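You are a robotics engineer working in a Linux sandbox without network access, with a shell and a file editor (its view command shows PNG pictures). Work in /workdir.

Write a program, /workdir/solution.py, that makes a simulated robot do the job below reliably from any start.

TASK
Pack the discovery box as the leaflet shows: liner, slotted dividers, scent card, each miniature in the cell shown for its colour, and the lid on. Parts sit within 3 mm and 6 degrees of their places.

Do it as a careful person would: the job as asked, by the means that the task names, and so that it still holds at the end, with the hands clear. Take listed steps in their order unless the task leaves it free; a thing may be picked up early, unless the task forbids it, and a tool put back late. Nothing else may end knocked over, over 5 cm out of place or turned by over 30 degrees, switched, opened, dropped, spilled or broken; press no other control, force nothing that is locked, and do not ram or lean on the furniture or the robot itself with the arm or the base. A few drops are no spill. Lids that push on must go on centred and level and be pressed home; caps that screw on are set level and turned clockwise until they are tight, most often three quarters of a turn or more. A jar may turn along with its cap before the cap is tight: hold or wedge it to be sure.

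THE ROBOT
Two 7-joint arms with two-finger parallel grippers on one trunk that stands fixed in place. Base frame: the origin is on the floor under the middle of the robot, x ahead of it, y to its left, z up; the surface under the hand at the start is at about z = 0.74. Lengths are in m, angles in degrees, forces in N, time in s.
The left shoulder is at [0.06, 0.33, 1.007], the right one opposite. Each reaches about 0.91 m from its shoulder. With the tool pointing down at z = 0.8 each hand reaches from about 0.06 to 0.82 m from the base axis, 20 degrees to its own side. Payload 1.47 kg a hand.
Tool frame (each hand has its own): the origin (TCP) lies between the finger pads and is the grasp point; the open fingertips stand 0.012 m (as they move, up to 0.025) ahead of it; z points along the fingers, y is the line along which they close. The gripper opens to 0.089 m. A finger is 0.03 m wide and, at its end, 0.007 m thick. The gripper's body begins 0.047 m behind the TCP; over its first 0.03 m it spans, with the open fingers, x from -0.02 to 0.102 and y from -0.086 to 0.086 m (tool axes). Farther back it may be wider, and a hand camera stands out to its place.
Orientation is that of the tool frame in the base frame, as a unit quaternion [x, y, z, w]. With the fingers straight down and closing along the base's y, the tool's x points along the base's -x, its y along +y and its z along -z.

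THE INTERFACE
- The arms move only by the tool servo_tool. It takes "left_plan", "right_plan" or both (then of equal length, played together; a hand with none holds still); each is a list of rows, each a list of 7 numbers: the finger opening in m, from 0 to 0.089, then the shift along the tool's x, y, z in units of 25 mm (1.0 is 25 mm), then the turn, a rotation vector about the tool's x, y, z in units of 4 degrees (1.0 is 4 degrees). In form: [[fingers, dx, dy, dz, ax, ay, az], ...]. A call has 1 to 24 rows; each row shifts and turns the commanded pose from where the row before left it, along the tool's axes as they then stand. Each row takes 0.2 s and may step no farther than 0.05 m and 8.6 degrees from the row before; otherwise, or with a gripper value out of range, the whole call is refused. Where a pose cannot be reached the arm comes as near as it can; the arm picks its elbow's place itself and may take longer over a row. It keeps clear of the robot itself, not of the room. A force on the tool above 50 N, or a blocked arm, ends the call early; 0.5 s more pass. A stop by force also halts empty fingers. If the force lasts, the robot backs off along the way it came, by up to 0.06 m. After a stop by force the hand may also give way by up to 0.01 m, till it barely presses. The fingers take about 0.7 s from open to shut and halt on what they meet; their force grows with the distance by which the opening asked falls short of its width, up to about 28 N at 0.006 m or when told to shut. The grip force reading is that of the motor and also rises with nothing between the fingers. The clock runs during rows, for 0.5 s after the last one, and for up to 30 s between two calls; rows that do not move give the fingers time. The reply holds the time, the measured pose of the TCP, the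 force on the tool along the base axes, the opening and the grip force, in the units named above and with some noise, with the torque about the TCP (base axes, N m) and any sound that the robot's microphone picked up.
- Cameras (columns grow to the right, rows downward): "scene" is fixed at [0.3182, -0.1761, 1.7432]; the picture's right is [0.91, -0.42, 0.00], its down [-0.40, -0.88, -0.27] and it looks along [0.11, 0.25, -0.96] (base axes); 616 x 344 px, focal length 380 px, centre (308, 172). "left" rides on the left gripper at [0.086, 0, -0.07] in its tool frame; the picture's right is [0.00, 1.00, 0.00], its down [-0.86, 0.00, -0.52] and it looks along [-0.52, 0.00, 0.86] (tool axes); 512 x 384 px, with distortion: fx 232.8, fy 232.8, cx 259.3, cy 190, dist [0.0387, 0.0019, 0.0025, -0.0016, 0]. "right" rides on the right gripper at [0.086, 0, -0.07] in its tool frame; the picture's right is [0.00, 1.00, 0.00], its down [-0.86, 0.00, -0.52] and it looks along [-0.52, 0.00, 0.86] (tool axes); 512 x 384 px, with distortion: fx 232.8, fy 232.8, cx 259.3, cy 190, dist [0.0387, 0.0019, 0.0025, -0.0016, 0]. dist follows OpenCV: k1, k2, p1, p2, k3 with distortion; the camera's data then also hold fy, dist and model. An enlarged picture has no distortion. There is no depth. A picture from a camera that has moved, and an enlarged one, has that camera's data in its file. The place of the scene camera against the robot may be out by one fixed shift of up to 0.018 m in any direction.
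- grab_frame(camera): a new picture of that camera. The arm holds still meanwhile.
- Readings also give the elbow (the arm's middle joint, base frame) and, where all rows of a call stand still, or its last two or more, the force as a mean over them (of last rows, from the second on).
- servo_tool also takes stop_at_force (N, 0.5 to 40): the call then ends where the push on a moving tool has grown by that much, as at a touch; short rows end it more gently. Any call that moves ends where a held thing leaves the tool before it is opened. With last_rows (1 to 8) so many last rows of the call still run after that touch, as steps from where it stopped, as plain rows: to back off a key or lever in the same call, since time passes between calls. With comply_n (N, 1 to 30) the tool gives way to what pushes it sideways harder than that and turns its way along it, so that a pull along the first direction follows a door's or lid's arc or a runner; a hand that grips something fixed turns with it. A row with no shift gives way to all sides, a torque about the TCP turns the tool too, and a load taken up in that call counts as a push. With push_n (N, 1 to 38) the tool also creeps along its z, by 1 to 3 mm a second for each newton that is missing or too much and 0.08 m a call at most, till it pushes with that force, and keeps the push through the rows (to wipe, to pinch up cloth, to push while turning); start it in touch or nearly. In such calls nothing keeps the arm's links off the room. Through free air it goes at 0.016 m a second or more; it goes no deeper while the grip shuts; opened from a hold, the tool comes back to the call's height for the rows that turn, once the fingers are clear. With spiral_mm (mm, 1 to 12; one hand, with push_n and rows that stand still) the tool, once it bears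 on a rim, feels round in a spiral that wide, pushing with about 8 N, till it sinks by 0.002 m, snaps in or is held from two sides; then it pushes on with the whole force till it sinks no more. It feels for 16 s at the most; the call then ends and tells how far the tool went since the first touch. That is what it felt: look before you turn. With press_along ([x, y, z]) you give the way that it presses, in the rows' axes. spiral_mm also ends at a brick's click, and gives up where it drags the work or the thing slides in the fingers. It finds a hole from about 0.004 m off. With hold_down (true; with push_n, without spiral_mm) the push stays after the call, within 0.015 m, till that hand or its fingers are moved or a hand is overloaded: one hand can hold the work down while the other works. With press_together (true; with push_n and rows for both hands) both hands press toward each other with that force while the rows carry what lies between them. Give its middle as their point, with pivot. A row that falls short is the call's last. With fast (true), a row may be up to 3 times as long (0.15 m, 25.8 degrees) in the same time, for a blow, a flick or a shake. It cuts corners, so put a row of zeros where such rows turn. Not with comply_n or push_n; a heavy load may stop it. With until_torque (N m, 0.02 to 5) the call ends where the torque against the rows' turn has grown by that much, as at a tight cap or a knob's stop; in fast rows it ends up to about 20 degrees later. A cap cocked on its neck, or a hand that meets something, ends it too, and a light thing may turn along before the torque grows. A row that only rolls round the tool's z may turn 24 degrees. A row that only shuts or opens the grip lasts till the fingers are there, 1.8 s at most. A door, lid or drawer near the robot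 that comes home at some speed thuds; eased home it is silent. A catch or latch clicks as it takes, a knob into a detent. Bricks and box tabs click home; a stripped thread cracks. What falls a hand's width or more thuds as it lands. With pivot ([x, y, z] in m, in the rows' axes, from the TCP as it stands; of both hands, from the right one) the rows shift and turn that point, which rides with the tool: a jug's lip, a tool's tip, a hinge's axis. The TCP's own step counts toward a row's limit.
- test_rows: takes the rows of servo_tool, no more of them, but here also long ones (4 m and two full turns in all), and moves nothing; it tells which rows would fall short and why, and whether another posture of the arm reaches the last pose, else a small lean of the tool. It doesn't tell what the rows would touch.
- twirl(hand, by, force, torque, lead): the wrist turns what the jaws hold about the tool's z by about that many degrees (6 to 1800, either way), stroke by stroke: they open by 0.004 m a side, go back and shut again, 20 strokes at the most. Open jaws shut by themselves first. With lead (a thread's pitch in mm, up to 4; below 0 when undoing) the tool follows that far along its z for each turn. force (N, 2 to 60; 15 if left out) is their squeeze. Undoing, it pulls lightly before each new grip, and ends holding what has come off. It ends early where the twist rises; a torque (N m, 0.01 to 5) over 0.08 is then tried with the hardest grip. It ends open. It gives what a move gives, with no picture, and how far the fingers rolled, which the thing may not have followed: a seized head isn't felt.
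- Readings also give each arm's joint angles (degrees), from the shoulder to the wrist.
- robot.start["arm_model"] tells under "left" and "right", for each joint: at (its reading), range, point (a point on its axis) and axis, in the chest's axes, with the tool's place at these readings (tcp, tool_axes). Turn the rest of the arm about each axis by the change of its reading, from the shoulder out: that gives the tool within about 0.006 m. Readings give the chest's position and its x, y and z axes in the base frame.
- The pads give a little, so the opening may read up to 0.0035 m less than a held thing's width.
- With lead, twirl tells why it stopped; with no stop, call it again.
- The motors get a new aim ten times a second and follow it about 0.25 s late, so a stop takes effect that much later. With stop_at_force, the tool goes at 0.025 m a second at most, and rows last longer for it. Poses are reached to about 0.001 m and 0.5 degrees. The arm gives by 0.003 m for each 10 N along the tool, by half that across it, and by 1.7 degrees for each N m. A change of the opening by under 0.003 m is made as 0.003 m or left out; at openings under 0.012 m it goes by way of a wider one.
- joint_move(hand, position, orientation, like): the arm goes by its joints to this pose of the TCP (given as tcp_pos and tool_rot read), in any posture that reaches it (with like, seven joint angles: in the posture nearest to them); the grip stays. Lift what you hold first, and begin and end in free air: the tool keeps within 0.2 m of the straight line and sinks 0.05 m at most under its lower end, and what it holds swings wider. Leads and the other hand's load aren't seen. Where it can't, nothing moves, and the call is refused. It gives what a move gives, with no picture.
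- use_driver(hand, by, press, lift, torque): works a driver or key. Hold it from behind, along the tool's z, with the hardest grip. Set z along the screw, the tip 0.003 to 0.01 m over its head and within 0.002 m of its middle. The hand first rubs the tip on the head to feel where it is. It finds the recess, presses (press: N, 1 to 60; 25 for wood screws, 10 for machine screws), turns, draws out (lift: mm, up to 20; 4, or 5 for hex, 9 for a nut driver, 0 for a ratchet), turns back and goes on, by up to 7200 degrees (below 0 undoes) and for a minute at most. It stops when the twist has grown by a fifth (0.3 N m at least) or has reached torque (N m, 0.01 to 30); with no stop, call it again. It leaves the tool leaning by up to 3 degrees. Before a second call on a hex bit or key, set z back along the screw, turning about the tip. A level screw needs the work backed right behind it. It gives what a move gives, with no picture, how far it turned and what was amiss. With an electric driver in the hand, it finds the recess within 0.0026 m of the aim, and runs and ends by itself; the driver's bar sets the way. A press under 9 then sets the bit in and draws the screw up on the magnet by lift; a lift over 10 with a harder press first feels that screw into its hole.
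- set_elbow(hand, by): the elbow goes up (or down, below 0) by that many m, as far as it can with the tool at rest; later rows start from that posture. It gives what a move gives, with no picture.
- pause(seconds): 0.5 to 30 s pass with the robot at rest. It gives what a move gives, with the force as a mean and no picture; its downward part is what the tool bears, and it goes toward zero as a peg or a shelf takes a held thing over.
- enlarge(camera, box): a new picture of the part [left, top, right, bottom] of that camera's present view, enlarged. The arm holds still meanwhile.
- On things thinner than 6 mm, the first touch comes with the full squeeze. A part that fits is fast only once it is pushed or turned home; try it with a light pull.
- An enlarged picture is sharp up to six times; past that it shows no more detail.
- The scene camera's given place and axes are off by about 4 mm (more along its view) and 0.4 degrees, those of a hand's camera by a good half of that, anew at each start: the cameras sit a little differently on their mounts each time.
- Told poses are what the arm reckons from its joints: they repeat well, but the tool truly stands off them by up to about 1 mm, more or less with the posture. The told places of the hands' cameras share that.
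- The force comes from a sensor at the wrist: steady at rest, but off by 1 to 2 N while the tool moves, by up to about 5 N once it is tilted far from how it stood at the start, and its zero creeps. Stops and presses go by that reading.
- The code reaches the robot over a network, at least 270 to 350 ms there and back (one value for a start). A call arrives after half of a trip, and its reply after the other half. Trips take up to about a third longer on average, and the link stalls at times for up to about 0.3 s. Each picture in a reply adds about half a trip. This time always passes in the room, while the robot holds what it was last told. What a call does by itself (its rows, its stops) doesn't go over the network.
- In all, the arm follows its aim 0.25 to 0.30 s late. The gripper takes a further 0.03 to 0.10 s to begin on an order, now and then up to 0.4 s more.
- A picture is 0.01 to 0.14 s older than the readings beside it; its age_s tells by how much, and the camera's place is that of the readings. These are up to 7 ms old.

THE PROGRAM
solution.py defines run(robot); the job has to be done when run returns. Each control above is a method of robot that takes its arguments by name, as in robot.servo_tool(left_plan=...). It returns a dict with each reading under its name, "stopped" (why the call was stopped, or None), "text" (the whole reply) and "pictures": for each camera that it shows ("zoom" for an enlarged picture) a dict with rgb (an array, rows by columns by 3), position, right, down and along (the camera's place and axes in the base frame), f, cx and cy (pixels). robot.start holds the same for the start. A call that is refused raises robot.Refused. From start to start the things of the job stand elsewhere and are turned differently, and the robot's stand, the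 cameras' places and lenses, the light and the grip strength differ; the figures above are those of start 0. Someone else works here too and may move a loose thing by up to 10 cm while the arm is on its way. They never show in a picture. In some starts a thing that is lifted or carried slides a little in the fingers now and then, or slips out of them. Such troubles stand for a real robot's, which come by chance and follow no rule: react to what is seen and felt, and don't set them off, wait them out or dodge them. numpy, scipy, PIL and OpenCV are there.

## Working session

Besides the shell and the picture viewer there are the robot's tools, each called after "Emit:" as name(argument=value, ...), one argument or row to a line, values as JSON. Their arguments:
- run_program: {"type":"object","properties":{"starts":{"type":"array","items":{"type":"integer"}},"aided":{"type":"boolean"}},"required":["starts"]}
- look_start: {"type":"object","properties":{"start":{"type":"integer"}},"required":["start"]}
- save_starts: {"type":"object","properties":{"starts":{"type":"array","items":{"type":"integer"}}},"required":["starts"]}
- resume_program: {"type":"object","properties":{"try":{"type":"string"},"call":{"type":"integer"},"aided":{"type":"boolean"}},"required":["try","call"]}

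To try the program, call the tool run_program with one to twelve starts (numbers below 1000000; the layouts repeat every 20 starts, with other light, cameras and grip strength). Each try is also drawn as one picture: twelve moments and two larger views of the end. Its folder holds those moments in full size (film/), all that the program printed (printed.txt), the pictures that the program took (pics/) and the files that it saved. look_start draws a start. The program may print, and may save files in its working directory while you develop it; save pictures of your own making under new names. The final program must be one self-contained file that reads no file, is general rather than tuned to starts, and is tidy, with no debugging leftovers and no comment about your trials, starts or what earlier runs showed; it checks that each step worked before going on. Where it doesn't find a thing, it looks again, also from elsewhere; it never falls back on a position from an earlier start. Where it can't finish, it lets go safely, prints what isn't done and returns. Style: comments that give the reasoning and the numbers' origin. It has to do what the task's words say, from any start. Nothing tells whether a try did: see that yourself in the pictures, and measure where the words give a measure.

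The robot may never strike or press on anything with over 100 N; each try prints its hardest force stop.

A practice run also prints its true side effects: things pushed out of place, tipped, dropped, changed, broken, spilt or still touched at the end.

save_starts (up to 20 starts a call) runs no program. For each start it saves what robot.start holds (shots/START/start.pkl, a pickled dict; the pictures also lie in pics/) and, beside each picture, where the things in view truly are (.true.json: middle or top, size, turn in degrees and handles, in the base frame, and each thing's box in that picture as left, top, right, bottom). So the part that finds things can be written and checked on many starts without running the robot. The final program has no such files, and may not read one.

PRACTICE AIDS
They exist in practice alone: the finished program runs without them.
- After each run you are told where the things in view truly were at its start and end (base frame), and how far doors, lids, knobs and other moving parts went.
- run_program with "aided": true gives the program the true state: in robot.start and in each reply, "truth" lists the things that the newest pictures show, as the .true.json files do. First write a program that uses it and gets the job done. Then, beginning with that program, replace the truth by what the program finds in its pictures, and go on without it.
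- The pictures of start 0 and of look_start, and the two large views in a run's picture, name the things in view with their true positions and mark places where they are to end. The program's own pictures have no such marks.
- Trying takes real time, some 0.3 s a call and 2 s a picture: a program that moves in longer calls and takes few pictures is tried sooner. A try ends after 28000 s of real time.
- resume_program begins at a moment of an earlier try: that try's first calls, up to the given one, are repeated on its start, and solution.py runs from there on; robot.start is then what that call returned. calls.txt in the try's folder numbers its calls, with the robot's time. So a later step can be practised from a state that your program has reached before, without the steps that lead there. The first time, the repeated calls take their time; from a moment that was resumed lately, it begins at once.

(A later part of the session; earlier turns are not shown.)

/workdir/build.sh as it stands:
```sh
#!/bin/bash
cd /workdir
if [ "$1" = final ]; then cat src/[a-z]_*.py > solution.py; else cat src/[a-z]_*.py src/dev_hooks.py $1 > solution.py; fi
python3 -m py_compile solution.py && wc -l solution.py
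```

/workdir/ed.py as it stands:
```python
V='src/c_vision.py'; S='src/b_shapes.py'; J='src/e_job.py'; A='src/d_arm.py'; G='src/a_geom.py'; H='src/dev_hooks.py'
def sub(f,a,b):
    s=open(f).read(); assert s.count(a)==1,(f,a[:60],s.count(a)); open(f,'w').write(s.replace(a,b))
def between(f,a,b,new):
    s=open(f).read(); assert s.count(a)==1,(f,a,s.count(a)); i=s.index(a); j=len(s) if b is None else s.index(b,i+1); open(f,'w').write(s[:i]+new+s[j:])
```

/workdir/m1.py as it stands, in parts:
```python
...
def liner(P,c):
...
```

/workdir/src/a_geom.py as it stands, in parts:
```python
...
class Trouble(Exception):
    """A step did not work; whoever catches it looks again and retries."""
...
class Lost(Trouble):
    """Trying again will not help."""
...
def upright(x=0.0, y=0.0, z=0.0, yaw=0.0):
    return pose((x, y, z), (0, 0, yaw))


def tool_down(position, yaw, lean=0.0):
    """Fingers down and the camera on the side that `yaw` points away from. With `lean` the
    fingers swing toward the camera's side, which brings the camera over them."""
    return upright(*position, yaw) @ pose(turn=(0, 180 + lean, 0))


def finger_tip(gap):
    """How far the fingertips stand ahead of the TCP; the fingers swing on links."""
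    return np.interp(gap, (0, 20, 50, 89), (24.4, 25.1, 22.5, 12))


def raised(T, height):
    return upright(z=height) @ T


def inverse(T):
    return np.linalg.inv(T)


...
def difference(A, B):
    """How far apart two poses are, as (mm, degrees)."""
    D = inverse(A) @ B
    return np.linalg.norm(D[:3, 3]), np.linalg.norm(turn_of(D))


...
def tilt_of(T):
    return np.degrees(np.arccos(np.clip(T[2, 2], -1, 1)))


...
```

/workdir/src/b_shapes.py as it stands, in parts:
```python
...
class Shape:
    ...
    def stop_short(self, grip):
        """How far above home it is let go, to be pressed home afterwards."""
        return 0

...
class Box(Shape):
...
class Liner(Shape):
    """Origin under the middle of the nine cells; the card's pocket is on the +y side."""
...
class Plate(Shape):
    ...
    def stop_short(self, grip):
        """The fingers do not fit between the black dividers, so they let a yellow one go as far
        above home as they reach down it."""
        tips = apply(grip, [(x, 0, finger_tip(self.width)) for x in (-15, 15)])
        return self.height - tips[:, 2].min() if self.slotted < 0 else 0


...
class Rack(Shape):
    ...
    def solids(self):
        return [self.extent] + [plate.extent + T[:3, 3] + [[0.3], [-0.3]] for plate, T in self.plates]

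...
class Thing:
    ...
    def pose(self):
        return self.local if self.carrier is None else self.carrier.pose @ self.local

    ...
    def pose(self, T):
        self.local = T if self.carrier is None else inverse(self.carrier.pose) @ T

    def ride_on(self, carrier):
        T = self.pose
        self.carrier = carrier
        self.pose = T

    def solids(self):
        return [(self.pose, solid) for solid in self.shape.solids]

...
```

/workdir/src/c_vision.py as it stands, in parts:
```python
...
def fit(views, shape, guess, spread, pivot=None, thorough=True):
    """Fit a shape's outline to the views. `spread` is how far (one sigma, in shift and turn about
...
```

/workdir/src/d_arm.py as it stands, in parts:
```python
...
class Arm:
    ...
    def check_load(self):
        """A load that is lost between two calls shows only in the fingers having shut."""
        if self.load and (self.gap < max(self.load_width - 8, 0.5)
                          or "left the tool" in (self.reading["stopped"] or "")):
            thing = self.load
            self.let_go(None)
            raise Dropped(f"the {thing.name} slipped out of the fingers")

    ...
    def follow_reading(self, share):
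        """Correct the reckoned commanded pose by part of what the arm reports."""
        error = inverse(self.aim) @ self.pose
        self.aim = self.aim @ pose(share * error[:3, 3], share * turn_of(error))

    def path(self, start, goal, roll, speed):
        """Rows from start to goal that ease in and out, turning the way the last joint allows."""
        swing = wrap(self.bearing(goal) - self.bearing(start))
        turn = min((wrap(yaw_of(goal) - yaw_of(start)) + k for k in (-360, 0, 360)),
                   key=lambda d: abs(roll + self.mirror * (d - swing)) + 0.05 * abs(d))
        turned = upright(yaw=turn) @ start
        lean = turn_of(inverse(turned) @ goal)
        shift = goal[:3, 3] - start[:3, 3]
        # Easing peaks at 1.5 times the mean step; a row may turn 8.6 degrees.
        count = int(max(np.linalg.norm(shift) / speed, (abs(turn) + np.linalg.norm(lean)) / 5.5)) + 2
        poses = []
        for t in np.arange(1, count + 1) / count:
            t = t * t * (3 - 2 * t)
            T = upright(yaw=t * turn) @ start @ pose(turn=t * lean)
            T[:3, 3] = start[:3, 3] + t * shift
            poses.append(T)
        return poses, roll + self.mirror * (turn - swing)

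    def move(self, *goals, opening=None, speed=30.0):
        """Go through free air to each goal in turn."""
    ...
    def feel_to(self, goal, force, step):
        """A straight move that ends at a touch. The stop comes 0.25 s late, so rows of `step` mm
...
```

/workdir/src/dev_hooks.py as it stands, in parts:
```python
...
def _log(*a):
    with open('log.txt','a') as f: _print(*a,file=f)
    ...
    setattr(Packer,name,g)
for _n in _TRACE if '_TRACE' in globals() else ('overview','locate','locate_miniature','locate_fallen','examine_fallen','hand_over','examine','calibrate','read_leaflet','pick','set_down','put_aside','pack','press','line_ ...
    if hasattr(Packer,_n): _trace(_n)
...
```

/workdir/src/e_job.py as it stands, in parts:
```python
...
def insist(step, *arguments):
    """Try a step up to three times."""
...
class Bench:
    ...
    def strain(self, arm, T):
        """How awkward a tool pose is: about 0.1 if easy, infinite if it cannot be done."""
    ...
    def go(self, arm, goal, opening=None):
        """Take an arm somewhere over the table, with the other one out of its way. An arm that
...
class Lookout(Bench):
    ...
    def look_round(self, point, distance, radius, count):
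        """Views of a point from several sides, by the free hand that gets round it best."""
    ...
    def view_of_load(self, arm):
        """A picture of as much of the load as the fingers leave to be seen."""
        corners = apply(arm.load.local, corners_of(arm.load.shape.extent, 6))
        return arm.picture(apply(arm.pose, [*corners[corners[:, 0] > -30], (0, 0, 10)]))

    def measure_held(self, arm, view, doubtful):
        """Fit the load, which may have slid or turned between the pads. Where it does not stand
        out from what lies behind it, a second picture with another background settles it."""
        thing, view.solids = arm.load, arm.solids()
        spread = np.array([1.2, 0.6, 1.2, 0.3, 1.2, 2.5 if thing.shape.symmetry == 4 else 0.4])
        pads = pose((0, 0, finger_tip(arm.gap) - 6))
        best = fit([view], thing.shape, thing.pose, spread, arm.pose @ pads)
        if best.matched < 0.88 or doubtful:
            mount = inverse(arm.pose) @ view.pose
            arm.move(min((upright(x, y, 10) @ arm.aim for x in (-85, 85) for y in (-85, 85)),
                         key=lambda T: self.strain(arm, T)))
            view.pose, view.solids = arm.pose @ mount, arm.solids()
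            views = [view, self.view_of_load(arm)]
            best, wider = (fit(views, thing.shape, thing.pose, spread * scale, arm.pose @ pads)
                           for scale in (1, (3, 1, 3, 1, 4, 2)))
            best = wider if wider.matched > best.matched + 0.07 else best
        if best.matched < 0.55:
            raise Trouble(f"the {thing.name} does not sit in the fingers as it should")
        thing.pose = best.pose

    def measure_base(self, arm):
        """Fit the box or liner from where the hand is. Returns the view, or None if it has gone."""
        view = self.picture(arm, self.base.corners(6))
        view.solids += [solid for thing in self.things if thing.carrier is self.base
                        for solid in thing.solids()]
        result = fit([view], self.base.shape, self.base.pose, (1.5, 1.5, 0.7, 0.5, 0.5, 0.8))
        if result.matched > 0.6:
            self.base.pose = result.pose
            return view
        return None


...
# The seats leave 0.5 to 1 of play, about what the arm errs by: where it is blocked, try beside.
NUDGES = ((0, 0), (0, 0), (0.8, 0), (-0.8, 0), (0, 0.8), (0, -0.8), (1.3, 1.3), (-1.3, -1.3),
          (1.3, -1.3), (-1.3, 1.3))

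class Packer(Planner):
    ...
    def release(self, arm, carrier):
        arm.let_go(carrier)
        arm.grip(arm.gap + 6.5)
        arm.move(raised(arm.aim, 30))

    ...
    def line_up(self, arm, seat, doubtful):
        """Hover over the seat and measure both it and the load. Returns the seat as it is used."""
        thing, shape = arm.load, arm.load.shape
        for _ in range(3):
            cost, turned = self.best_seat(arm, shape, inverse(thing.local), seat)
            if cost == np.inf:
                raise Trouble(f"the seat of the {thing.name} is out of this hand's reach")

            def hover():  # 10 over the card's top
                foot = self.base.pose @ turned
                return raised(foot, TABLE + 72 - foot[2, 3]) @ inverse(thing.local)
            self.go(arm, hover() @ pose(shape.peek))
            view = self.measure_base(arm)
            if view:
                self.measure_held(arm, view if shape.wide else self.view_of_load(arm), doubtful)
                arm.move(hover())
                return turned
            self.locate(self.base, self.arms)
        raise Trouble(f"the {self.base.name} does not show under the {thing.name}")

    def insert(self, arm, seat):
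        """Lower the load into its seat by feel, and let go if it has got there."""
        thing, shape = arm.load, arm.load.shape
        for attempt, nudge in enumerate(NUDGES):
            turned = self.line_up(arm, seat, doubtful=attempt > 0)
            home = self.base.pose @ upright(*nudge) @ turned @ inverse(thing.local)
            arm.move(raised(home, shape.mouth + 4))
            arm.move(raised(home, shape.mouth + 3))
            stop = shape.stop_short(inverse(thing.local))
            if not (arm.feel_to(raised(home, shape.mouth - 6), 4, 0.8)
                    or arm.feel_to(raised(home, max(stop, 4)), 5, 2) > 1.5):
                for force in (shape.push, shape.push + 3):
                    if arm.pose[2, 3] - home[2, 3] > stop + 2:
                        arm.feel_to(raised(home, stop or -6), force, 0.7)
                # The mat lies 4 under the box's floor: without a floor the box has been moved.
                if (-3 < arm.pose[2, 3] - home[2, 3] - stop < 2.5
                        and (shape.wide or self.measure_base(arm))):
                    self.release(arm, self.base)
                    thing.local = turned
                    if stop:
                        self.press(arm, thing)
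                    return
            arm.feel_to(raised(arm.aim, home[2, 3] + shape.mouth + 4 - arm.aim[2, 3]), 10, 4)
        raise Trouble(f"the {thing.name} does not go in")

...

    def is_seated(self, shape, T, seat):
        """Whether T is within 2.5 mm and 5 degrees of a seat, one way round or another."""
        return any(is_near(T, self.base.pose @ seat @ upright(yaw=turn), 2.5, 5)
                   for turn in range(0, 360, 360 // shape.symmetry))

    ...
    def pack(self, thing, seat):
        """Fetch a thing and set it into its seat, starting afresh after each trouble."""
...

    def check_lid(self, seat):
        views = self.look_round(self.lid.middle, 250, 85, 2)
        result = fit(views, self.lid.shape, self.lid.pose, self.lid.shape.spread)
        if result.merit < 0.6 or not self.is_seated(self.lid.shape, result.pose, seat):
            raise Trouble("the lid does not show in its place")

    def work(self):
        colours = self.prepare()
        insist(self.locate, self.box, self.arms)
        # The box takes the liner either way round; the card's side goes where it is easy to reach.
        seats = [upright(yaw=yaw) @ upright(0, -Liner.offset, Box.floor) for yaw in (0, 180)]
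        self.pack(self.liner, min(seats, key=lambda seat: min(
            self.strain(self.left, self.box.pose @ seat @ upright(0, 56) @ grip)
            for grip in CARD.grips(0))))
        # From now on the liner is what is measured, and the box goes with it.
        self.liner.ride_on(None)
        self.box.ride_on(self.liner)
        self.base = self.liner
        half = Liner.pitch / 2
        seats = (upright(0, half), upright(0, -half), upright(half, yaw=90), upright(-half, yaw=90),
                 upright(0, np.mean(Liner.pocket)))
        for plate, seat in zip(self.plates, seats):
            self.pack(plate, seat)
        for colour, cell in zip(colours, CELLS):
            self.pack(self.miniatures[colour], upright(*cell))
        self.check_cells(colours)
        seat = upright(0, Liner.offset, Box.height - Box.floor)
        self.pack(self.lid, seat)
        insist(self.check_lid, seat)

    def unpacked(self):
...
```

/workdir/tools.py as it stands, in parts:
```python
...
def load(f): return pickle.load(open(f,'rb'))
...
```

```bash
cd /workdir && sed -n '/^class Edges/,/^def fit(/p' src/c_vision.py; sed -n 1,30p dev.py | cut -c1-200
```

```text
class Edges:
    """The visible edge samples of a shape at pose T in one view, and the contrast that the
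    picture shows across each of them, up to `reach` mm to either side."""

    def __init__(self, view, shape, T, reach):
        table = np.array(shape.outline(apply(inverse(T), view.eye))).reshape(-1, 12)
        points = apply(T, table[:, :3])
        along, inward = table[:, 3:6] @ T[:3, :3].T, table[:, 6:9] @ T[:3, :3].T
        across = unit(np.cross(along, points - view.eye))
        across *= np.where(np.sum(across * inward, 1) < 0, -1, 1)[:, None]
        points -= across * table[:, 11:]
        solids = view.solids + [(T, solid) for solid in shape.solids]
        keep = view.inside(view.project(points), 4) & ~hidden(points, view.eye, solids)
        self.points, self.across, table = points[keep], across[keep], table[keep]
        self.view, self.count = view, int(keep.sum())
        if not self.count:
            return
        self.pixel = np.median(apply(inverse(view.pose), self.points)[:, 2]) / view.focal[0]
        self.step = self.pixel / 2
        half = int(reach / self.step) + 4
        self.offsets = np.arange(-half + 1, half) * self.step
        line = self.points[:, None] + np.outer(np.arange(-half, half + 1), self.step)[None] \
            * self.across[:, None]
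        profile = sum(view.sample(view.image, line + k * self.pixel * along[keep][:, None])
                      for k in (-1.5, 0, 1.5)) / 3
        slope = profile[:, 2:] - profile[:, :-2]
        self.contrast = np.linalg.norm(slope, axis=2) / 1.7
        for index, mixes in enumerate(CHANNEL_MIX.values()):
            rows = table[:, 9] == index
            self.contrast[rows] = (slope[rows] @ np.transpose(mixes)).max(2) * table[rows, 10:11]

    def rates(self, pivot):
        """How far each sample moves across its edge per mm and degree of motion about `pivot`."""
        turn = np.radians(np.cross(self.points - pivot[:3, 3], self.across))
        return np.hstack([self.across @ pivot[:3, :3], turn @ pivot[:3, :3]])

    def votes(self, blur):
        """Contrast squashed to 0..1, so that no strong stray edge outvotes several true ones."""
        strength = np.maximum(self.contrast, 0)
        votes = ndimage.maximum_filter1d(strength / (strength + 8), 1 + 2 * int(blur / self.step), 1)
        return ndimage.gaussian_filter1d(votes, max(0.5 * blur / self.step, 0.5), 1)

    def nearest(self, reach):
        """Offset to each sample's best edge, and whether it stands out from the grain."""
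        c = self.contrast
        peak = np.zeros(c.shape, bool)
        peak[:, 1:-1] = (c[:, 1:-1] >= c[:, 2:]) & (c[:, 1:-1] > c[:, :-2]) & (c[:, 1:-1] > 2.5)
        merit = peak * np.sqrt(np.abs(c)) * np.exp(-(self.offsets / reach) ** 2)
        j = np.clip(merit.argmax(1), 1, c.shape[1] - 2)
        rows = np.arange(self.count)
        left, top, right = c[rows, j - 1], c[rows, j], c[rows, j + 1]
        fine = np.clip(0.5 * (left - right) / np.minimum(left - 2 * top + right, -1e-6), -1, 1)
        return self.offsets[j] + fine * self.step, peak[rows, j]


class Fit:
    """A fitted pose; `matched` is the share of the outline that lies on edges in the pictures."""

    def __init__(self, T, matched=0.0, count=0):
        self.pose, self.matched, self.count = T, matched, count
        self.merit = matched * count / (count + 20)  # a few samples match too easily


def moved_about(pivot, motion):
    return pivot @ pose(motion[:3], motion[3:]) @ inverse(pivot)


def search_grid(views, shape, T, pivot, spread):
    """The best start for a fit, from a grid over the three least certain freedoms."""
    seen = [e for e in (Edges(view, shape, T, 0) for view in views) if e.count]
    if not seen:
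        return T
    lever = np.percentile(np.abs(np.vstack([e.rates(pivot) for e in seen])), 85, axis=0)
    span = 2.5 * spread * lever
    blur = max(span.max() / 10, 0.4)
    axes = [np.zeros(1)] * 6
    for k in np.argsort(-span)[:3]:
        axes[k] = np.linspace(-2.5, 2.5, 1 + 2 * int(np.ceil(1.5 * span[k] / blur))) * spread[k]
    grid = np.array(list(itertools.product(*axes)))
    score = np.zeros(len(grid))
    for edges in (Edges(e.view, shape, T, 2.5 * span.max() + 1) for e in seen):
        votes = edges.votes(blur)
        for rates, row in zip(edges.rates(pivot), votes):
            score += np.interp(grid @ rates, edges.offsets, row, left=0, right=0)
    score *= 1 - 0.01 * np.sum((grid / spread) ** 2, 1)
    return moved_about(pivot, grid[score.argmax()]) @ T


def refine(views, shape, T, guess, spread, pivot):
    """Pull the outline from T onto the nearest edges, with ever shorter reach."""
    for reach in (2.0, 1.4, 1.0, 0.7, 0.5, 0.5):
        rates, offsets, scales, count = [], [], [], 0
        for view in views:
            scale = max(reach, 2 * np.linalg.norm(T[:3, 3] - view.eye) / view.focal[0])
            edges = Edges(view, shape, T, 1.5 * scale)
            count += edges.count
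            if edges.count:
                offset, found = edges.nearest(scale)
                rates.append(edges.rates(pivot)[found])
                offsets.append(offset[found])
                scales.append(np.full(found.sum(), scale))
        if count < 8:
            return Fit(guess)
        J, offset, scale = np.vstack(rates), np.concatenate(offsets), np.concatenate(scales)
        so_far = inverse(pivot) @ T @ inverse(guess) @ pivot
        state, motion = np.r_[so_far[:3, 3], turn_of(so_far)], np.zeros(6)
        for _ in range(4):
            # Neighbouring samples err together, so each counts as good to 0.7 only.
            weight = 1 / (0.7 * (1 + (2 * (offset - J @ motion) / scale) ** 2)) ** 2
            motion = np.linalg.solve(J.T @ (J * weight[:, None]) + np.diag(spread ** -2.0),
                                     J.T @ (weight * offset) - state / spread ** 2)
        T = moved_about(pivot, motion) @ T
    return Fit(T, np.sum(np.abs(offset - J @ motion) < 0.6 * scale) / count, count / len(views))


def fit(views, shape, guess, spread, pivot=None, thorough=True):
import json,glob,sys,os,pickle,time
_src=''.join(open(f).read() for f in sorted(glob.glob('src/[a-z]_*.py')))
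exec(compile(_src,'solution','exec'))
def load_pic(png):
    d=json.load(open(png[:-4]+'.json')); d['rgb']=cv2.imread(png)[:,:,::-1].copy(); return d
def truth_of(layout):
    return json.load(open(f'shots/{layout}/pics/000_scene.true.json'))['things']
def hand_solids(pic,gap=88.8):
    # tool pose from the told camera pose
    axes=np.column_stack([pic[k] for k in ('right','down','along')]); C=np.eye(4); C[:3,:3]=axes; C[:3,3]=1000*np.array(pic['position'])
    M=np.eye(4); M[:3,:3]=Rotation.from_matrix(np.array([[0,1,0],[-.857,0,-.515],[-.515,0,.857]]).T).as_matrix(); M[:3,3]=(86,0,-70)
    class A: pass
    a=A(); a.gap=gap; a.pose=C@inverse(M); return Arm.solids(a)
def survey_views(layout):
    fs=sorted(f for f in glob.glob(f'sv/{layout}/*.png') if '/000_' not in f)
    return [View(p,solids=hand_solids(p)) for p in map(load_pic,fs)]
def overlay(view,shape,T,im=None):
    if im is None: im=view.rgb[:,:,::-1].copy()
    e=Edges(view,shape,T,1.5)
    if e.count:
        sc=max(0.5,2*e.pixel)
        off,found=e.nearest(sc)
        for u,o,f in zip(view.project(e.points),off,found):
            cv2.circle(im,tuple((u*16).astype(int).tolist()),12,(0,255,0) if f and abs(o)<0.6*sc else (255,0,255),-1,cv2.LINE_AA,4)
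    return im
def fmt(T): return f'[{T[0,3]:.1f} {T[1,3]:.1f} {T[2,3]:.1f} yaw {yaw_of(T):.1f} tilt {min(tilt_of(T),180-tilt_of(T)):.1f}]'
def fmt6(D): return np.round(np.r_[D[:3,3],turn_of(D)],2).tolist()
def grid(ims,n,out='v/a.png',scale=1):
    h=max(i.shape[0] for i in ims); w=max(i.shape[1] for i in ims)
    ims=[cv2.copyMakeBorder(i,0,h-i.shape[0],0,w-i.shape[1],0) for i in ims]
```

```bash
cd /workdir && grep -n "mouth\|push" src/b_shapes.py && cat > /tmp/e1.py <<'E'
from ed import *
sub(A,'''    def path(self, start, goal, roll, speed):''','''    def settle(self):
        """The arm creeps on by up to 1 after a move has ended; wait for that."""
        self.reading = self.robot.pause(seconds=0.5)
        self.check_load()
        self.follow_reading(0.5)

    def path(self, start, goal, roll, speed):''')
between(J,'    def measure_held(self','    def measure_base(self','''    def measure_held(self, arm, view, doubtful):
        """Fit the load, which may have slid or turned between the pads. Where it does not stand
        out from what lies behind it, a second picture with another background settles it."""
        thing, tool, view.solids = arm.load, arm.pose, arm.solids()
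        guess, pads = thing.pose, tool @ pose((0, 0, finger_tip(arm.gap) - 6))
        spread = np.array([1.2, 0.6, 1.2, 0.3, 1.2, 2.5 if thing.shape.symmetry == 4 else 0.4])
        best = fit([view], thing.shape, guess, spread, pads)
        if best.matched < 0.88 or doubtful:
            arm.move(min((upright(x, y, 10) @ arm.aim for x in (-85, 85) for y in (-85, 85)),
                         key=lambda T: self.strain(arm, T)))
            second = self.view_of_load(arm)
            second.pose, second.solids = view.pose, view.solids  # the load rides with the camera
            best, wider = (fit([view, second], thing.shape, guess, spread * scale, pads)
                           for scale in (1, (3, 1, 3, 1, 4, 2)))
            best = wider if wider.matched > best.matched + 0.1 else best
        if best.matched < 0.55:
            raise Trouble(f"the {thing.name} does not sit in the fingers as it should")
        thing.local = inverse(tool) @ best.pose

''')
sub(J,'''            self.go(arm, hover() @ pose(shape.peek))
''','''            self.go(arm, hover() @ pose(shape.peek))
            arm.settle()
''')
between(J,'    def insert(self','    def is_seated(self','''    def lower(self, arm, home):
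        """Feel down along the seat's own axis; a box with one corner on the mat leans by over a
        degree. Returns how far above home the load has stopped."""
        shape, axis = arm.load.shape, self.base.pose[:3, 2]
        stop = shape.stop_short(inverse(arm.load.local))

        def at(height):
            return pose(height * axis) @ home

        def height():
            return (arm.pose[:3, 3] - home[:3, 3]) @ axis
        arm.move(at(shape.mouth + 10))
        arm.settle()
        if not (arm.feel_to(at(shape.mouth - 6), 4, 0.8) or arm.feel_to(at(max(stop, 8)), 5, 2) > 1.5):
            for force in (shape.push, shape.push + 3):
                if height() > stop + 2:
                    arm.feel_to(at(stop or -6), force, 0.7)
        return height()

    def insert(self, arm, seat):
        """Set the load into its seat, and let go if it has got there."""
        thing, shape = arm.load, arm.load.shape
        for attempt, nudge in enumerate(NUDGES):
            turned = self.line_up(arm, seat, doubtful=attempt > 1)
            height = self.lower(arm, self.base.pose @ upright(*nudge) @ turned @ inverse(thing.local))
            # A divider that is well into its grooves is pushed the rest of the way: if it were
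            # wedged, pulling it out would lift the liner. The mat lies 4 under the box's floor,
            # so without a floor the box has been moved.
            if -3 < height < (28 if shape.slotted else 2.5) and (shape.wide or self.measure_base(arm)):
                self.release(arm, self.base)
                thing.local = turned
                if shape.slotted and height > 2:
                    self.press(arm, thing, height)
                return
            # A slide in the fingers runs nearly along the camera's line of sight and is easily
            # missed, but where the load has met the rim or the floor tells how low it hangs.
            slid = height - shape.mouth if height > shape.mouth - 3.5 else height * (height < shape.mouth / 2)
            thing.pose = raised(thing.pose, -slid)
            arm.feel_to(pose((shape.mouth + 10 + slid - height) * self.base.pose[:3, 2]) @ arm.aim, 10, 4)
        raise Trouble(f"the {thing.name} does not go in")

    def press(self, arm, plate, height):
        """Push a plate home with shut fingers, harder if it stays more than 2 proud."""
        T = plate.pose @ tool_down((0, 0, plate.shape.height + finger_tip(0)), 0)
        T = min((T @ upright(yaw=yaw) for yaw in (0, 180)), key=lambda t: difference(t, arm.aim)[1])
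        for force in (5, 10, 15):
            arm.move(raised(T, height + 12), opening=0)
            arm.feel_to(raised(T, -6), force, 1)
            height = arm.pose[2, 3] - T[2, 3]
            arm.move(raised(T, height + 30))
            if height < 2:
                break
        if not -3 < height < 15:  # it is not in its grooves, or only loosely
            plate.ride_on(None)
            raise Trouble(f"the {plate.name} has not gone home")
        if height > 2.5:
            raise Lost(f"the {plate.name} is stuck {height:.0f} mm proud")

''')
sub(J,'''NUDGES = ((0, 0), (0, 0), (0.8, 0), (-0.8, 0), (0, 0.8), (0, -0.8), (1.3, 1.3), (-1.3, -1.3),
          (1.3, -1.3), (-1.3, 1.3))''','''NUDGES = ((0, 0), (0, 0), (0, 0), (0.8, 0), (-0.8, 0), (0, 0.8), (0, -0.8), (1.3, 1.3),
          (-1.3, -1.3), (1.3, -1.3), (-1.3, 1.3))''')
between(J,'    def check_lid(self','    def work(self','''    def close(self):
        """Put the lid on and look at it. It only gets down to the box's rim, and lies level, if
        it has gone round the liner, which centres it to 1."""
        seat = upright(0, Liner.offset, Box.height - Box.floor)
        self.pack(self.lid, seat)
        result = fit(self.look_round(self.lid.middle, 250, 85, 2), self.lid.shape, self.lid.pose,
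                     self.lid.shape.spread)
        off = inverse(self.base.pose @ seat) @ result.pose
        if result.merit < 0.6 or abs(off[2, 3]) > 2.5 or tilt_of(off) > 2:
            self.lid.ride_on(None)
            raise Trouble("the lid does not show in its place")

''')
sub(J,'''        seat = upright(0, Liner.offset, Box.height - Box.floor)
        self.pack(self.lid, seat)
        insist(self.check_lid, seat)
''','''        insist(self.close)
''')
sub(H,"'check_cells','check_lid'","'check_cells','close'")
E
python3 /tmp/e1.py && sed -n '/^class Shape/,/^class Box/p;/^class Lid/,/^class Leaflet/p;/^class Thing/,$p' src/b_shapes.py
```

```text
64:    mouth = 40.0  # how far above home its foot meets the seat: the liner's height
68:    push = 3.0  # N with which it is set home
129:    mouth, peek, wide = Box.height - Box.floor, (-40, 0, 0), True
364:    mouth, peek, wide, push = Liner.height + Box.floor - Box.height, (-50, 0, 0), True, 10.0
class Shape:
    """A kind of part, with its origin under its middle.

    extent        the block that holds it
    solids        blocks that hide what lies behind them
    outline(eye)  the edges that show from `eye`, for measuring its pose
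    pattern       (weight, colours, height, region) terms by which it is spotted on the table
    grips(lean)   tool poses that hold it; the fingers then read `width`"""

    turns = range(0, 90, 4)  # headings at which the pattern is tried
    guesses = (0, 90)  # further turns that only the outline can tell apart
    symmetry = 2  # in how many headings it looks and fits the same
    spread = (2, 2, 1.2, 1, 1, 2)  # of a spotted pose; it may stand on the edge of the 2 mm mat
    leans = (0,)
    mouth = 40.0  # how far above home its foot meets the seat: the liner's height
    peek = (0, 0, 0)  # where it hovers, in the tool's axes, while it and its seat are measured
    wide = False  # so wide that it hides its seat when it is right over it
    slotted = 0
    push = 3.0  # N with which it is set home
    colours = ()  # those that could be taken for another part's
    least_upright = 0.5  # cosine of the tilt up to which it is sought after a fall

    @cached_property
    def marks(self):
        """The pattern as (weight, colour, points), to try it in any attitude."""
        x, y = np.random.default_rng(0).uniform(-80, 80, (2, 3000))
        return [(weight, colour, np.c_[x, y, np.full(len(x), height)][region(x, y)][:40])
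                for weight, colour, height, region in self.pattern]

    @property
    def bulk(self):
        """The blocks that a hand must keep out of."""
        return self.solids

    def span(self, grip):
        """What the fingers read when they hold it by this grip."""
        return self.width

    def beyond(self, grip):
        """How much deeper than the grip the fingers may feel their way."""
        return 0

    def stop_short(self, grip):
        """How far above home it is let go, to be pressed home afterwards."""
        return 0

    def pinch(self, tips, yaw, lean=0.0):
        """The tool pose that has the middle of the fingertips at `tips`."""
        return tool_down(tips, yaw, lean) @ pose((0, 0, -finger_tip(self.width)))


class Box(Shape):
class Lid(Shape):
    """Too wide for the fingers, so it is held by its bow, which lies along x."""
    half, height, ribbon, width, colours = Box.half, 40.0, 8.2, 20.0, ["gold", "maroon"]
    mouth, peek, wide, push = Liner.height + Box.floor - Box.height, (-50, 0, 0), True, 10.0
    extent = block((-58.5, 58.5), (-61.4, 61.4), (0, 59))
    solids = [block((-58, 58), (-61, 61), (0.5, 39.5)), block((-37, 37), (-10.5, 10.5), (40, 59))]

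    @property
    def pattern(self):
        def ribbons(x, y):
            return square_ring(0, 57)(x, y) & (np.minimum(abs(x), abs(y)) < 7)

        def quarters(x, y):
            return square_ring(0, 57)(x, y) & (np.minimum(abs(x), abs(y)) > 11)
        return [(0.7, "gold", 40, ribbons), (0.3, "maroon", 40, quarters), (-0.7, "gold", 40, quarters)]

    def outline(self, eye):
        def side(k, eye):
            out, top, edges = self.half[1 - k % 2], self.height, []
            for s in (-1, 1):
                ends = (s * 11, out, top), (s * 56, out, top)
                edges += edge(*ends, -Y, "maroon") if eye[1] < out else edge(*ends, -Y, "any", 0)
                edges += edge((s * self.ribbon, 12, top), (s * self.ribbon, out - 2, top), s * X,
                              "maroon")
                if eye[1] > out + 10:
                    edges += edge((s * 11, out, 0), (s * 56, out, 0), Z, "any", 0, step=5)
            return edges
        return four_sides(eye, side)

    def grips(self, lean):
        return [self.pinch((0, 0, self.height + 2.5), yaw) for yaw in (0, 180)]


class Leaflet(Shape):
class Thing:
    """A part whose pose is kept relative to what carries it: the table (None), another part or
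    an arm."""

    def __init__(self, name, shape, T=None, carrier=None):
        self.name, self.shape, self.local, self.carrier = name, shape, T, carrier
        self.settled = True  # it stands on the table as far as is known

    @property
    def known(self):
        return self.local is not None and getattr(self.carrier, "known", True)

    @property
    def pose(self):
        return self.local if self.carrier is None else self.carrier.pose @ self.local

    @pose.setter
    def pose(self, T):
        self.local = T if self.carrier is None else inverse(self.carrier.pose) @ T

    def ride_on(self, carrier):
        T = self.pose
        self.carrier = carrier
        self.pose = T

    def solids(self):
        return [(self.pose, solid) for solid in self.shape.solids]

    def distance(self, points, blocks=None):
        """How near the nearest of the points comes to its bulk or other blocks; negative inside."""
        local = apply(inverse(self.pose), points)
        return min(np.maximum(low - local, local - high).max(-1).min()
                   for low, high in blocks or self.shape.bulk)

    @property
    def middle(self):
        return apply(self.pose, self.shape.extent.mean(0))

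    def corners(self, margin=0.0):
        return apply(self.pose, corners_of(self.shape.extent, margin))

    def inset(self, points):
        """How far inside its footprint the points are; negative outside."""
        flat = apply(inverse(self.pose), points)[..., :2]
        low, high = self.shape.extent[:, :2]
        return np.minimum(flat - low, high - flat).min(-1)
```

```bash
cd /workdir && cat > /tmp/e2.py <<'E'
from ed import *
sub(J,"arm.feel_to(at(max(stop, 8)), 5, 2)","arm.feel_to(at(max(stop, 4)), 5, 2)")
sub(J,"""            slid = height - shape.mouth if height > shape.mouth - 3.5 else height * (height < shape.mouth / 2)
""","""            slid = height - shape.mouth if height > shape.mouth - 3.5 else height if height < 14 else 0
""")
E
python3 /tmp/e2.py; cat > slide.py <<'E'


# ======================= practice: grip too high, which is the same as a slide
_S={}
_pick=Packer.pick
def pick(self,arm,thing,grip):
    rng=_S.setdefault('rng',np.random.default_rng(int(abs(self.box.pose[0,3])*1000)))
    if rng.random()<(0.25 if isinstance(thing.shape,Miniature) else 0.5):
        d=rng.uniform(3,6); _log(f'SLIDE {thing.name} {d:.1f}'); thing.pose=raised(thing.pose,d)
    return _pick(self,arm,thing,grip)
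Packer.pick=pick
E
./build.sh slide.py
```

```text
2266 solution.py
```

Emit:
run_program(
  starts=[416,418,419,407,413,415],
  aided=true,
)

```text
start 416: the program ran to its end; ended at 1036 s after 422 calls; force stops 0; side effects: none; picture: runs/025_start416/film.png
truly, at the start (base frame, m): discovery box middle [0.494, -0.008, 0.757], turned 112.0 degrees; grooved liner middle [0.653, 0.211, 0.76], turned -174.0 degrees; black divider middle [0.44, 0.189, 0.77], turned -85.0 degrees; yellow divider middle [0.5, 0.194, 0.77], turned -85.0 degrees; black divider middle [0.47, 0.192, 0.77], turned -85.0 degrees; yellow divider middle [0.53, 0.197, 0.77], turned -85.0 degrees; scent card middle [0.56, 0.2, 0.773], turned -85.0 degrees; red miniature middle [0.606, -0.293, 0.768], turned 67.0 degrees; orange miniature middle [0.701, -0.356, 0.768], turned 1.0 degrees; yellow miniature middle [0.646, 0.085, 0.768], turned 54.0 degrees; green miniature middle [0.568, -0.131, 0.77], turned -8.0 degrees; teal miniature middle [0.581, -0.455, 0.768], turned 137.0 degrees; blue miniature middle [0.607, -0.038, 0.77], turned -170.0 degrees; purple miniature middle [0.404, -0.381, 0.768], turned 106.0 degrees; pink miniature middle [0.761, -0.371, 0.768], turned 123.0 degrees; white miniature middle [0.545, -0.317, 0.768], turned 97.0 degrees
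truly, at the end (base frame, m): discovery box middle [0.494, -0.009, 0.757], turned 112.0 degrees; grooved liner middle [0.494, -0.009, 0.766], turned -67.0 degrees; black divider middle [0.507, -0.004, 0.764], turned -67.0 degrees; yellow divider middle [0.498, -0.025, 0.764], turned 23.0 degrees; black divider middle [0.477, -0.016, 0.763], turned -67.0 degrees; yellow divider middle [0.485, 0.005, 0.764], turned 23.0 degrees; scent card middle [0.542, 0.011, 0.776], turned -66.0 degrees; red miniature middle [0.508, 0.034, 0.774], turned 113.0 degrees; orange miniature middle [0.521, 0.003, 0.774], turned 24.0 degrees; yellow miniature middle [0.534, -0.028, 0.775], turned 112.0 degrees; green miniature middle [0.478, 0.02, 0.773], turned 23.0 degrees; teal miniature middle [0.492, -0.01, 0.774], turned -157.0 degrees; blue miniature middle [0.504, -0.04, 0.774], turned -158.0 degrees; purple miniature middle [0.447, 0.007, 0.773], turned 113.0 degrees; pink miniature middle [0.462, -0.022, 0.773], turned 114.0 degrees; white miniature middle [0.474, -0.053, 0.773], turned 114.0 degrees
Trouble: the fingers missed the second yellow divider.
The white miniature is not as it was; looking for it.
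The box is packed and closed.

start 418: the program ran to its end; ended at 569 s after 223 calls; force stops 0; side effects: none; picture: runs/025_start418/film.png
truly, at the start (base frame, m): discovery box middle [0.368, 0.015, 0.756], turned -54.0 degrees; grooved liner middle [0.596, 0.173, 0.76], turned -178.0 degrees; black divider middle [0.347, 0.182, 0.77], turned -79.0 degrees; yellow divider middle [0.406, 0.194, 0.77], turned -79.0 degrees; black divider middle [0.377, 0.188, 0.77], turned -79.0 degrees; yellow divider middle [0.436, 0.199, 0.77], turned -79.0 degrees; scent card middle [0.465, 0.205, 0.773], turned -79.0 degrees; red miniature middle [0.606, -0.25, 0.768], turned 94.0 degrees; orange miniature middle [0.636, 0.001, 0.768], turned -22.0 degrees; yellow miniature middle [0.419, -0.425, 0.768], turned -20.0 degrees; green miniature middle [0.495, -0.212, 0.768], turned 93.0 degrees; teal miniature middle [0.483, -0.051, 0.77], turned -178.0 degrees; blue miniature middle [0.608, -0.198, 0.768], turned -123.0 degrees; purple miniature middle [0.535, -0.302, 0.768], turned 57.0 degrees; pink miniature middle [0.546, -0.19, 0.768], turned 45.0 degrees; white miniature middle [0.666, -0.332, 0.768], turned 6.0 degrees
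truly, at the end (base frame, m): discovery box middle [0.368, 0.015, 0.756], turned -54.0 degrees; grooved liner middle [0.368, 0.015, 0.765], turned -54.0 degrees; black divider middle [0.378, 0.023, 0.764], turned -54.0 degrees; yellow divider middle [0.375, 0.001, 0.763], turned 36.0 degrees; black divider middle [0.352, 0.004, 0.763], turned -54.0 degrees; yellow divider middle [0.355, 0.028, 0.763], turned 36.0 degrees; scent card middle [0.43, 0.184, 0.763], turned -78.0 degrees; red miniature middle [0.606, -0.25, 0.768], turned 94.0 degrees; orange miniature middle [0.636, 0.001, 0.768], turned -22.0 degrees; yellow miniature middle [0.419, -0.425, 0.768], turned -20.0 degrees; green miniature middle [0.495, -0.212, 0.768], turned 93.0 degrees; teal miniature middle [0.483, -0.051, 0.77], turned -178.0 degrees; blue miniature middle [0.608, -0.198, 0.768], turned -123.0 degrees; purple miniature middle [0.535, -0.302, 0.768], turned 57.0 degrees; pink miniature middle [0.546, -0.19, 0.768], turned 45.0 degrees; white miniature middle [0.666, -0.332, 0.768], turned 6.0 degrees
Trouble: the fingers missed the second yellow divider.
Trouble: the scent card slipped out of the fingers.
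Not done: the scent card is out of reach. Not packed: scent card, red miniature, orange miniature, yellow miniature, green miniature, teal miniature, blue miniature, purple miniature, pink miniature, white miniature, lid.

start 419: the program ran to its end; ended at 1216 s after 484 calls; force stops 0; side effects: none; picture: runs/025_start419/film.png
truly, at the start (base frame, m): discovery box middle [0.377, 0.122, 0.757], turned 130.0 degrees; grooved liner middle [0.605, 0.323, 0.76], turned 132.0 degrees; black divider middle [0.338, 0.302, 0.77], turned -78.0 degrees; yellow divider middle [0.397, 0.315, 0.77], turned -78.0 degrees; black divider middle [0.368, 0.309, 0.77], turned -78.0 degrees; yellow divider middle [0.426, 0.321, 0.77], turned -78.0 degrees; scent card middle [0.456, 0.328, 0.773], turned -78.0 degrees; red miniature middle [0.346, -0.099, 0.768], turned 48.0 degrees; orange miniature middle [0.569, -0.107, 0.768], turned 34.0 degrees; yellow miniature middle [0.45, -0.136, 0.768], turned -24.0 degrees; green miniature middle [0.648, -0.053, 0.768], turned 41.0 degrees; teal miniature middle [0.509, -0.131, 0.768], turned -66.0 degrees; blue miniature middle [0.717, -0.275, 0.768], turned 139.0 degrees; purple miniature middle [0.581, 0.13, 0.77], turned 13.0 degrees; pink miniature middle [0.557, -0.208, 0.768], turned -106.0 degrees; white miniature middle [0.539, 0.068, 0.77], turned 173.0 degrees
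truly, at the end (base frame, m): discovery box middle [0.377, 0.122, 0.756], turned 130.0 degrees; grooved liner middle [0.377, 0.122, 0.765], turned -50.0 degrees; black divider middle [0.387, 0.131, 0.764], turned -49.0 degrees; yellow divider middle [0.385, 0.108, 0.764], turned 40.0 degrees; black divider middle [0.362, 0.11, 0.763], turned -50.0 degrees; yellow divider middle [0.364, 0.132, 0.763], turned -140.0 degrees; scent card middle [0.415, 0.156, 0.775], turned -50.0 degrees; red miniature middle [0.378, 0.166, 0.773], turned 131.0 degrees; ribboned lid middle [0.376, 0.123, 0.8], turned -50.0 degrees; divider rack middle [0.397, 0.315, 0.751], turned -77.0 degrees; tube connector middle [0.32, 0.543, 0.746], turned 0.0 degrees; tube connector middle [0.357, 0.565, 0.746], turned 0.0 degrees; tube connector middle [0.431, 0.559, 0.746], turned 0.0 degrees; marine feed bottle middle [0.525, 0.555, 0.795], turned -90.0 degrees; violet feed bottle middle [0.525, 0.635, 0.795], turned -90.0 degrees; blue shorts middle [0.523, -0.622, 0.762], its own corners (two of the hem, then the upper outer ends) [[0.519, -0.641, 0.741], [0.559, -0.534, 0.741], [0.444, -0.633, 0.778], [0.612, -0.569, 0.741]], the middle of its top edge [0.558, -0.568, 0.741], 28% lying open
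Trouble: the first black divider slipped out of the fingers.
Trouble: the second yellow divider slipped out of the fingers.
Trouble: the fingers missed the second yellow divider.
Trouble: the fingers missed the second yellow divider.
The pink miniature is not as it was; looking for it.
The box is packed and closed.

start 407: the program ran to its end; ended at 1044 s after 425 calls; force stops 0; side effects: none; picture: runs/025_start407/film.png
truly, at the start (base frame, m): discovery box middle [0.411, 0.072, 0.756], turned -112.0 degrees; grooved liner middle [0.579, 0.312, 0.76], turned -75.0 degrees; black divider middle [0.329, 0.281, 0.77], turned -91.0 degrees; yellow divider middle [0.389, 0.279, 0.77], turned -91.0 degrees; black divider middle [0.359, 0.28, 0.77], turned -91.0 degrees; yellow divider middle [0.419, 0.279, 0.77], turned -91.0 degrees; scent card middle [0.449, 0.278, 0.773], turned -91.0 degrees; red miniature middle [0.525, 0.088, 0.77], turned -179.0 degrees; orange miniature middle [0.598, 0.152, 0.77], turned 122.0 degrees; yellow miniature middle [0.688, 0.167, 0.768], turned -38.0 degrees; green miniature middle [0.747, -0.195, 0.768], turned 79.0 degrees; teal miniature middle [0.426, -0.275, 0.768], turned -50.0 degrees; blue miniature middle [0.392, -0.21, 0.768], turned -149.0 degrees; purple miniature middle [0.541, 0.166, 0.77], turned -24.0 degrees; pink miniature middle [0.628, -0.014, 0.769], turned 21.0 degrees; white miniature middle [0.696, 0.089, 0.768], turned 6.0 degrees
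truly, at the end (base frame, m): discovery box middle [0.411, 0.073, 0.756], turned -112.0 degrees; grooved liner middle [0.411, 0.074, 0.765], turned -111.0 degrees; black divider middle [0.423, 0.069, 0.763], turned -111.0 degrees; yellow divider middle [0.402, 0.059, 0.763], turned -21.0 degrees; black divider middle [0.393, 0.081, 0.763], turned -111.0 degrees; yellow divider middle [0.414, 0.09, 0.763], turned -21.0 degrees; scent card middle [0.459, 0.056, 0.775], turned -111.0 degrees; red miniature middle [0.45, 0.094, 0.774], turned 157.0 degrees; orange miniature middle [0.439, 0.063, 0.774], turned 158.0 degrees; yellow miniature middle [0.426, 0.032, 0.773], turned -111.0 degrees; green miniature middle [0.42, 0.106, 0.773], turned 70.0 degrees; teal miniature middle [0.407, 0.075, 0.773], turned -20.0 degrees; purple miniature middle [0.389, 0.117, 0.773], turned -20.0 degrees; pink miniature middle [0.376, 0.086, 0.773], turned 70.0 degrees; white miniature middle [0.366, 0.055, 0.772], turned -22.0 degrees; ribboned lid middle [0.41, 0.075, 0.8], turned 69.0 degrees
The pink miniature is not as it was; looking for it.
The box is packed and closed.

start 413: the program ran to its end; ended at 571 s after 198 calls; force stops 0; side effects: none; picture: runs/025_start413/film.png
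truly, at the start (base frame, m): discovery box middle [0.518, -0.03, 0.757], turned -24.0 degrees; grooved liner middle [0.559, 0.255, 0.76], turned -72.0 degrees; black divider middle [0.316, 0.278, 0.77], turned -100.0 degrees; yellow divider middle [0.375, 0.268, 0.77], turned -100.0 degrees; black divider middle [0.346, 0.273, 0.77], turned -100.0 degrees; yellow divider middle [0.405, 0.262, 0.77], turned -100.0 degrees; scent card middle [0.434, 0.257, 0.773], turned -100.0 degrees; red miniature middle [0.505, -0.29, 0.768], turned 73.0 degrees; orange miniature middle [0.356, -0.344, 0.768], turned -53.0 degrees; yellow miniature middle [0.396, 0.009, 0.769], turned 41.0 degrees; green miniature middle [0.657, 0.128, 0.768], turned -62.0 degrees; teal miniature middle [0.586, -0.282, 0.768], turned -104.0 degrees; blue miniature middle [0.581, -0.42, 0.768], turned 151.0 degrees; purple miniature middle [0.407, 0.084, 0.77], turned 75.0 degrees; pink miniature middle [0.675, -0.296, 0.768], turned -24.0 degrees; white miniature middle [0.546, -0.195, 0.768], turned -168.0 degrees
truly, at the end (base frame, m): discovery box middle [0.518, -0.03, 0.757], turned -24.0 degrees; grooved liner middle [0.519, -0.031, 0.766], turned -23.0 degrees; black divider middle [0.524, -0.019, 0.764], turned -23.0 degrees; yellow divider middle [0.375, 0.268, 0.77], turned -100.0 degrees; black divider middle [0.511, -0.049, 0.764], turned -23.0 degrees; yellow divider middle [0.404, 0.263, 0.77], turned -100.0 degrees; scent card middle [0.434, 0.258, 0.773], turned -100.0 degrees; red miniature middle [0.505, -0.29, 0.768], turned 73.0 degrees; orange miniature middle [0.356, -0.344, 0.768], turned -53.0 degrees; yellow miniature middle [0.396, 0.009, 0.769], turned 41.0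 degrees; green miniature middle [0.657, 0.128, 0.768], turned -62.0 degrees; teal miniature middle [0.586, -0.282, 0.768], turned -104.0 degrees; purple miniature middle [0.407, 0.084, 0.77], turned 75.0 degrees; pink miniature middle [0.675, -0.296, 0.768], turned -24.0 degrees; white miniature middle [0.546, -0.195, 0.768], turned -168.0 degrees; ribboned lid middle [0.349, -0.219, 0.769], turned -99.0 degrees
Trouble: the fingers missed the liner.
Trouble: the fingers missed the first yellow divider.
Trouble: the fingers missed the first yellow divider.
Trouble: the fingers missed the first yellow divider.
The rack is not where it was; looking for it.
The rack is not where it was; looking for it.
The rack is not where it was; looking for it.
The rack is not where it was; looking for it.
The rack is not where it was; looking for it.
Not done: the rack was not found. Not packed: first yellow divider, second yellow divider, scent card, red miniature, orange miniature, yellow miniature, green miniature, teal miniature, blue miniature, purple miniature, pink miniature, white miniature, lid.

start 415: the program ran to its end; ended at 1160 s after 489 calls; force stops 0; side effects: none; picture: runs/025_start415/film.png
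truly, at the start (base frame, m): discovery box middle [0.534, -0.142, 0.757], turned 158.0 degrees; grooved liner middle [0.692, 0.238, 0.76], turned 95.0 degrees; black divider middle [0.369, 0.231, 0.77], turned -96.0 degrees; yellow divider middle [0.429, 0.225, 0.77], turned -96.0 degrees; black divider middle [0.399, 0.228, 0.77], turned -96.0 degrees; yellow divider middle [0.459, 0.221, 0.77], turned -96.0 degrees; scent card middle [0.488, 0.218, 0.773], turned -96.0 degrees; red miniature middle [0.485, 0.035, 0.77], turned 132.0 degrees; orange miniature middle [0.567, -0.474, 0.768], turned 99.0 degrees; yellow miniature middle [0.574, -0.292, 0.768], turned 63.0 degrees; green miniature middle [0.543, -0.409, 0.768], turned 82.0 degrees; teal miniature middle [0.332, -0.06, 0.768], turned 117.0 degrees; blue miniature middle [0.356, -0.134, 0.768], turned -27.0 degrees; purple miniature middle [0.468, -0.321, 0.768], turned 76.0 degrees; pink miniature middle [0.385, 0.087, 0.768], turned 169.0 degrees; white miniature middle [0.744, -0.352, 0.768], turned 144.0 degrees
truly, at the end (base frame, m): discovery box middle [0.535, -0.142, 0.757], turned 159.0 degrees; grooved liner middle [0.537, -0.141, 0.766], turned -21.0 degrees; black divider middle [0.541, -0.129, 0.764], turned -21.0 degrees; yellow divider middle [0.551, -0.15, 0.764], turned -111.0 degrees; black divider middle [0.53, -0.159, 0.764], turned -21.0 degrees; yellow divider middle [0.52, -0.138, 0.764], turned -111.0 degrees; scent card middle [0.556, -0.092, 0.775], turned -21.0 degrees; red miniature middle [0.517, -0.103, 0.774], turned 160.0 degrees; orange miniature middle [0.548, -0.113, 0.774], turned 159.0 degrees; yellow miniature middle [0.579, -0.125, 0.774], turned 159.0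 degrees; green miniature middle [0.506, -0.132, 0.774], turned 159.0 degrees; teal miniature middle [0.535, -0.144, 0.774], turned 69.0 degrees; blue miniature middle [0.567, -0.157, 0.774], turned -111.0 degrees; purple miniature middle [0.493, -0.164, 0.774], turned 69.0 degrees; pink miniature middle [0.524, -0.174, 0.774], turned 158.0 degrees; white miniature middle [0.555, -0.186, 0.774], turned -113.0 degrees
Trouble: the fingers missed the pink miniature.
The box is packed and closed.
```

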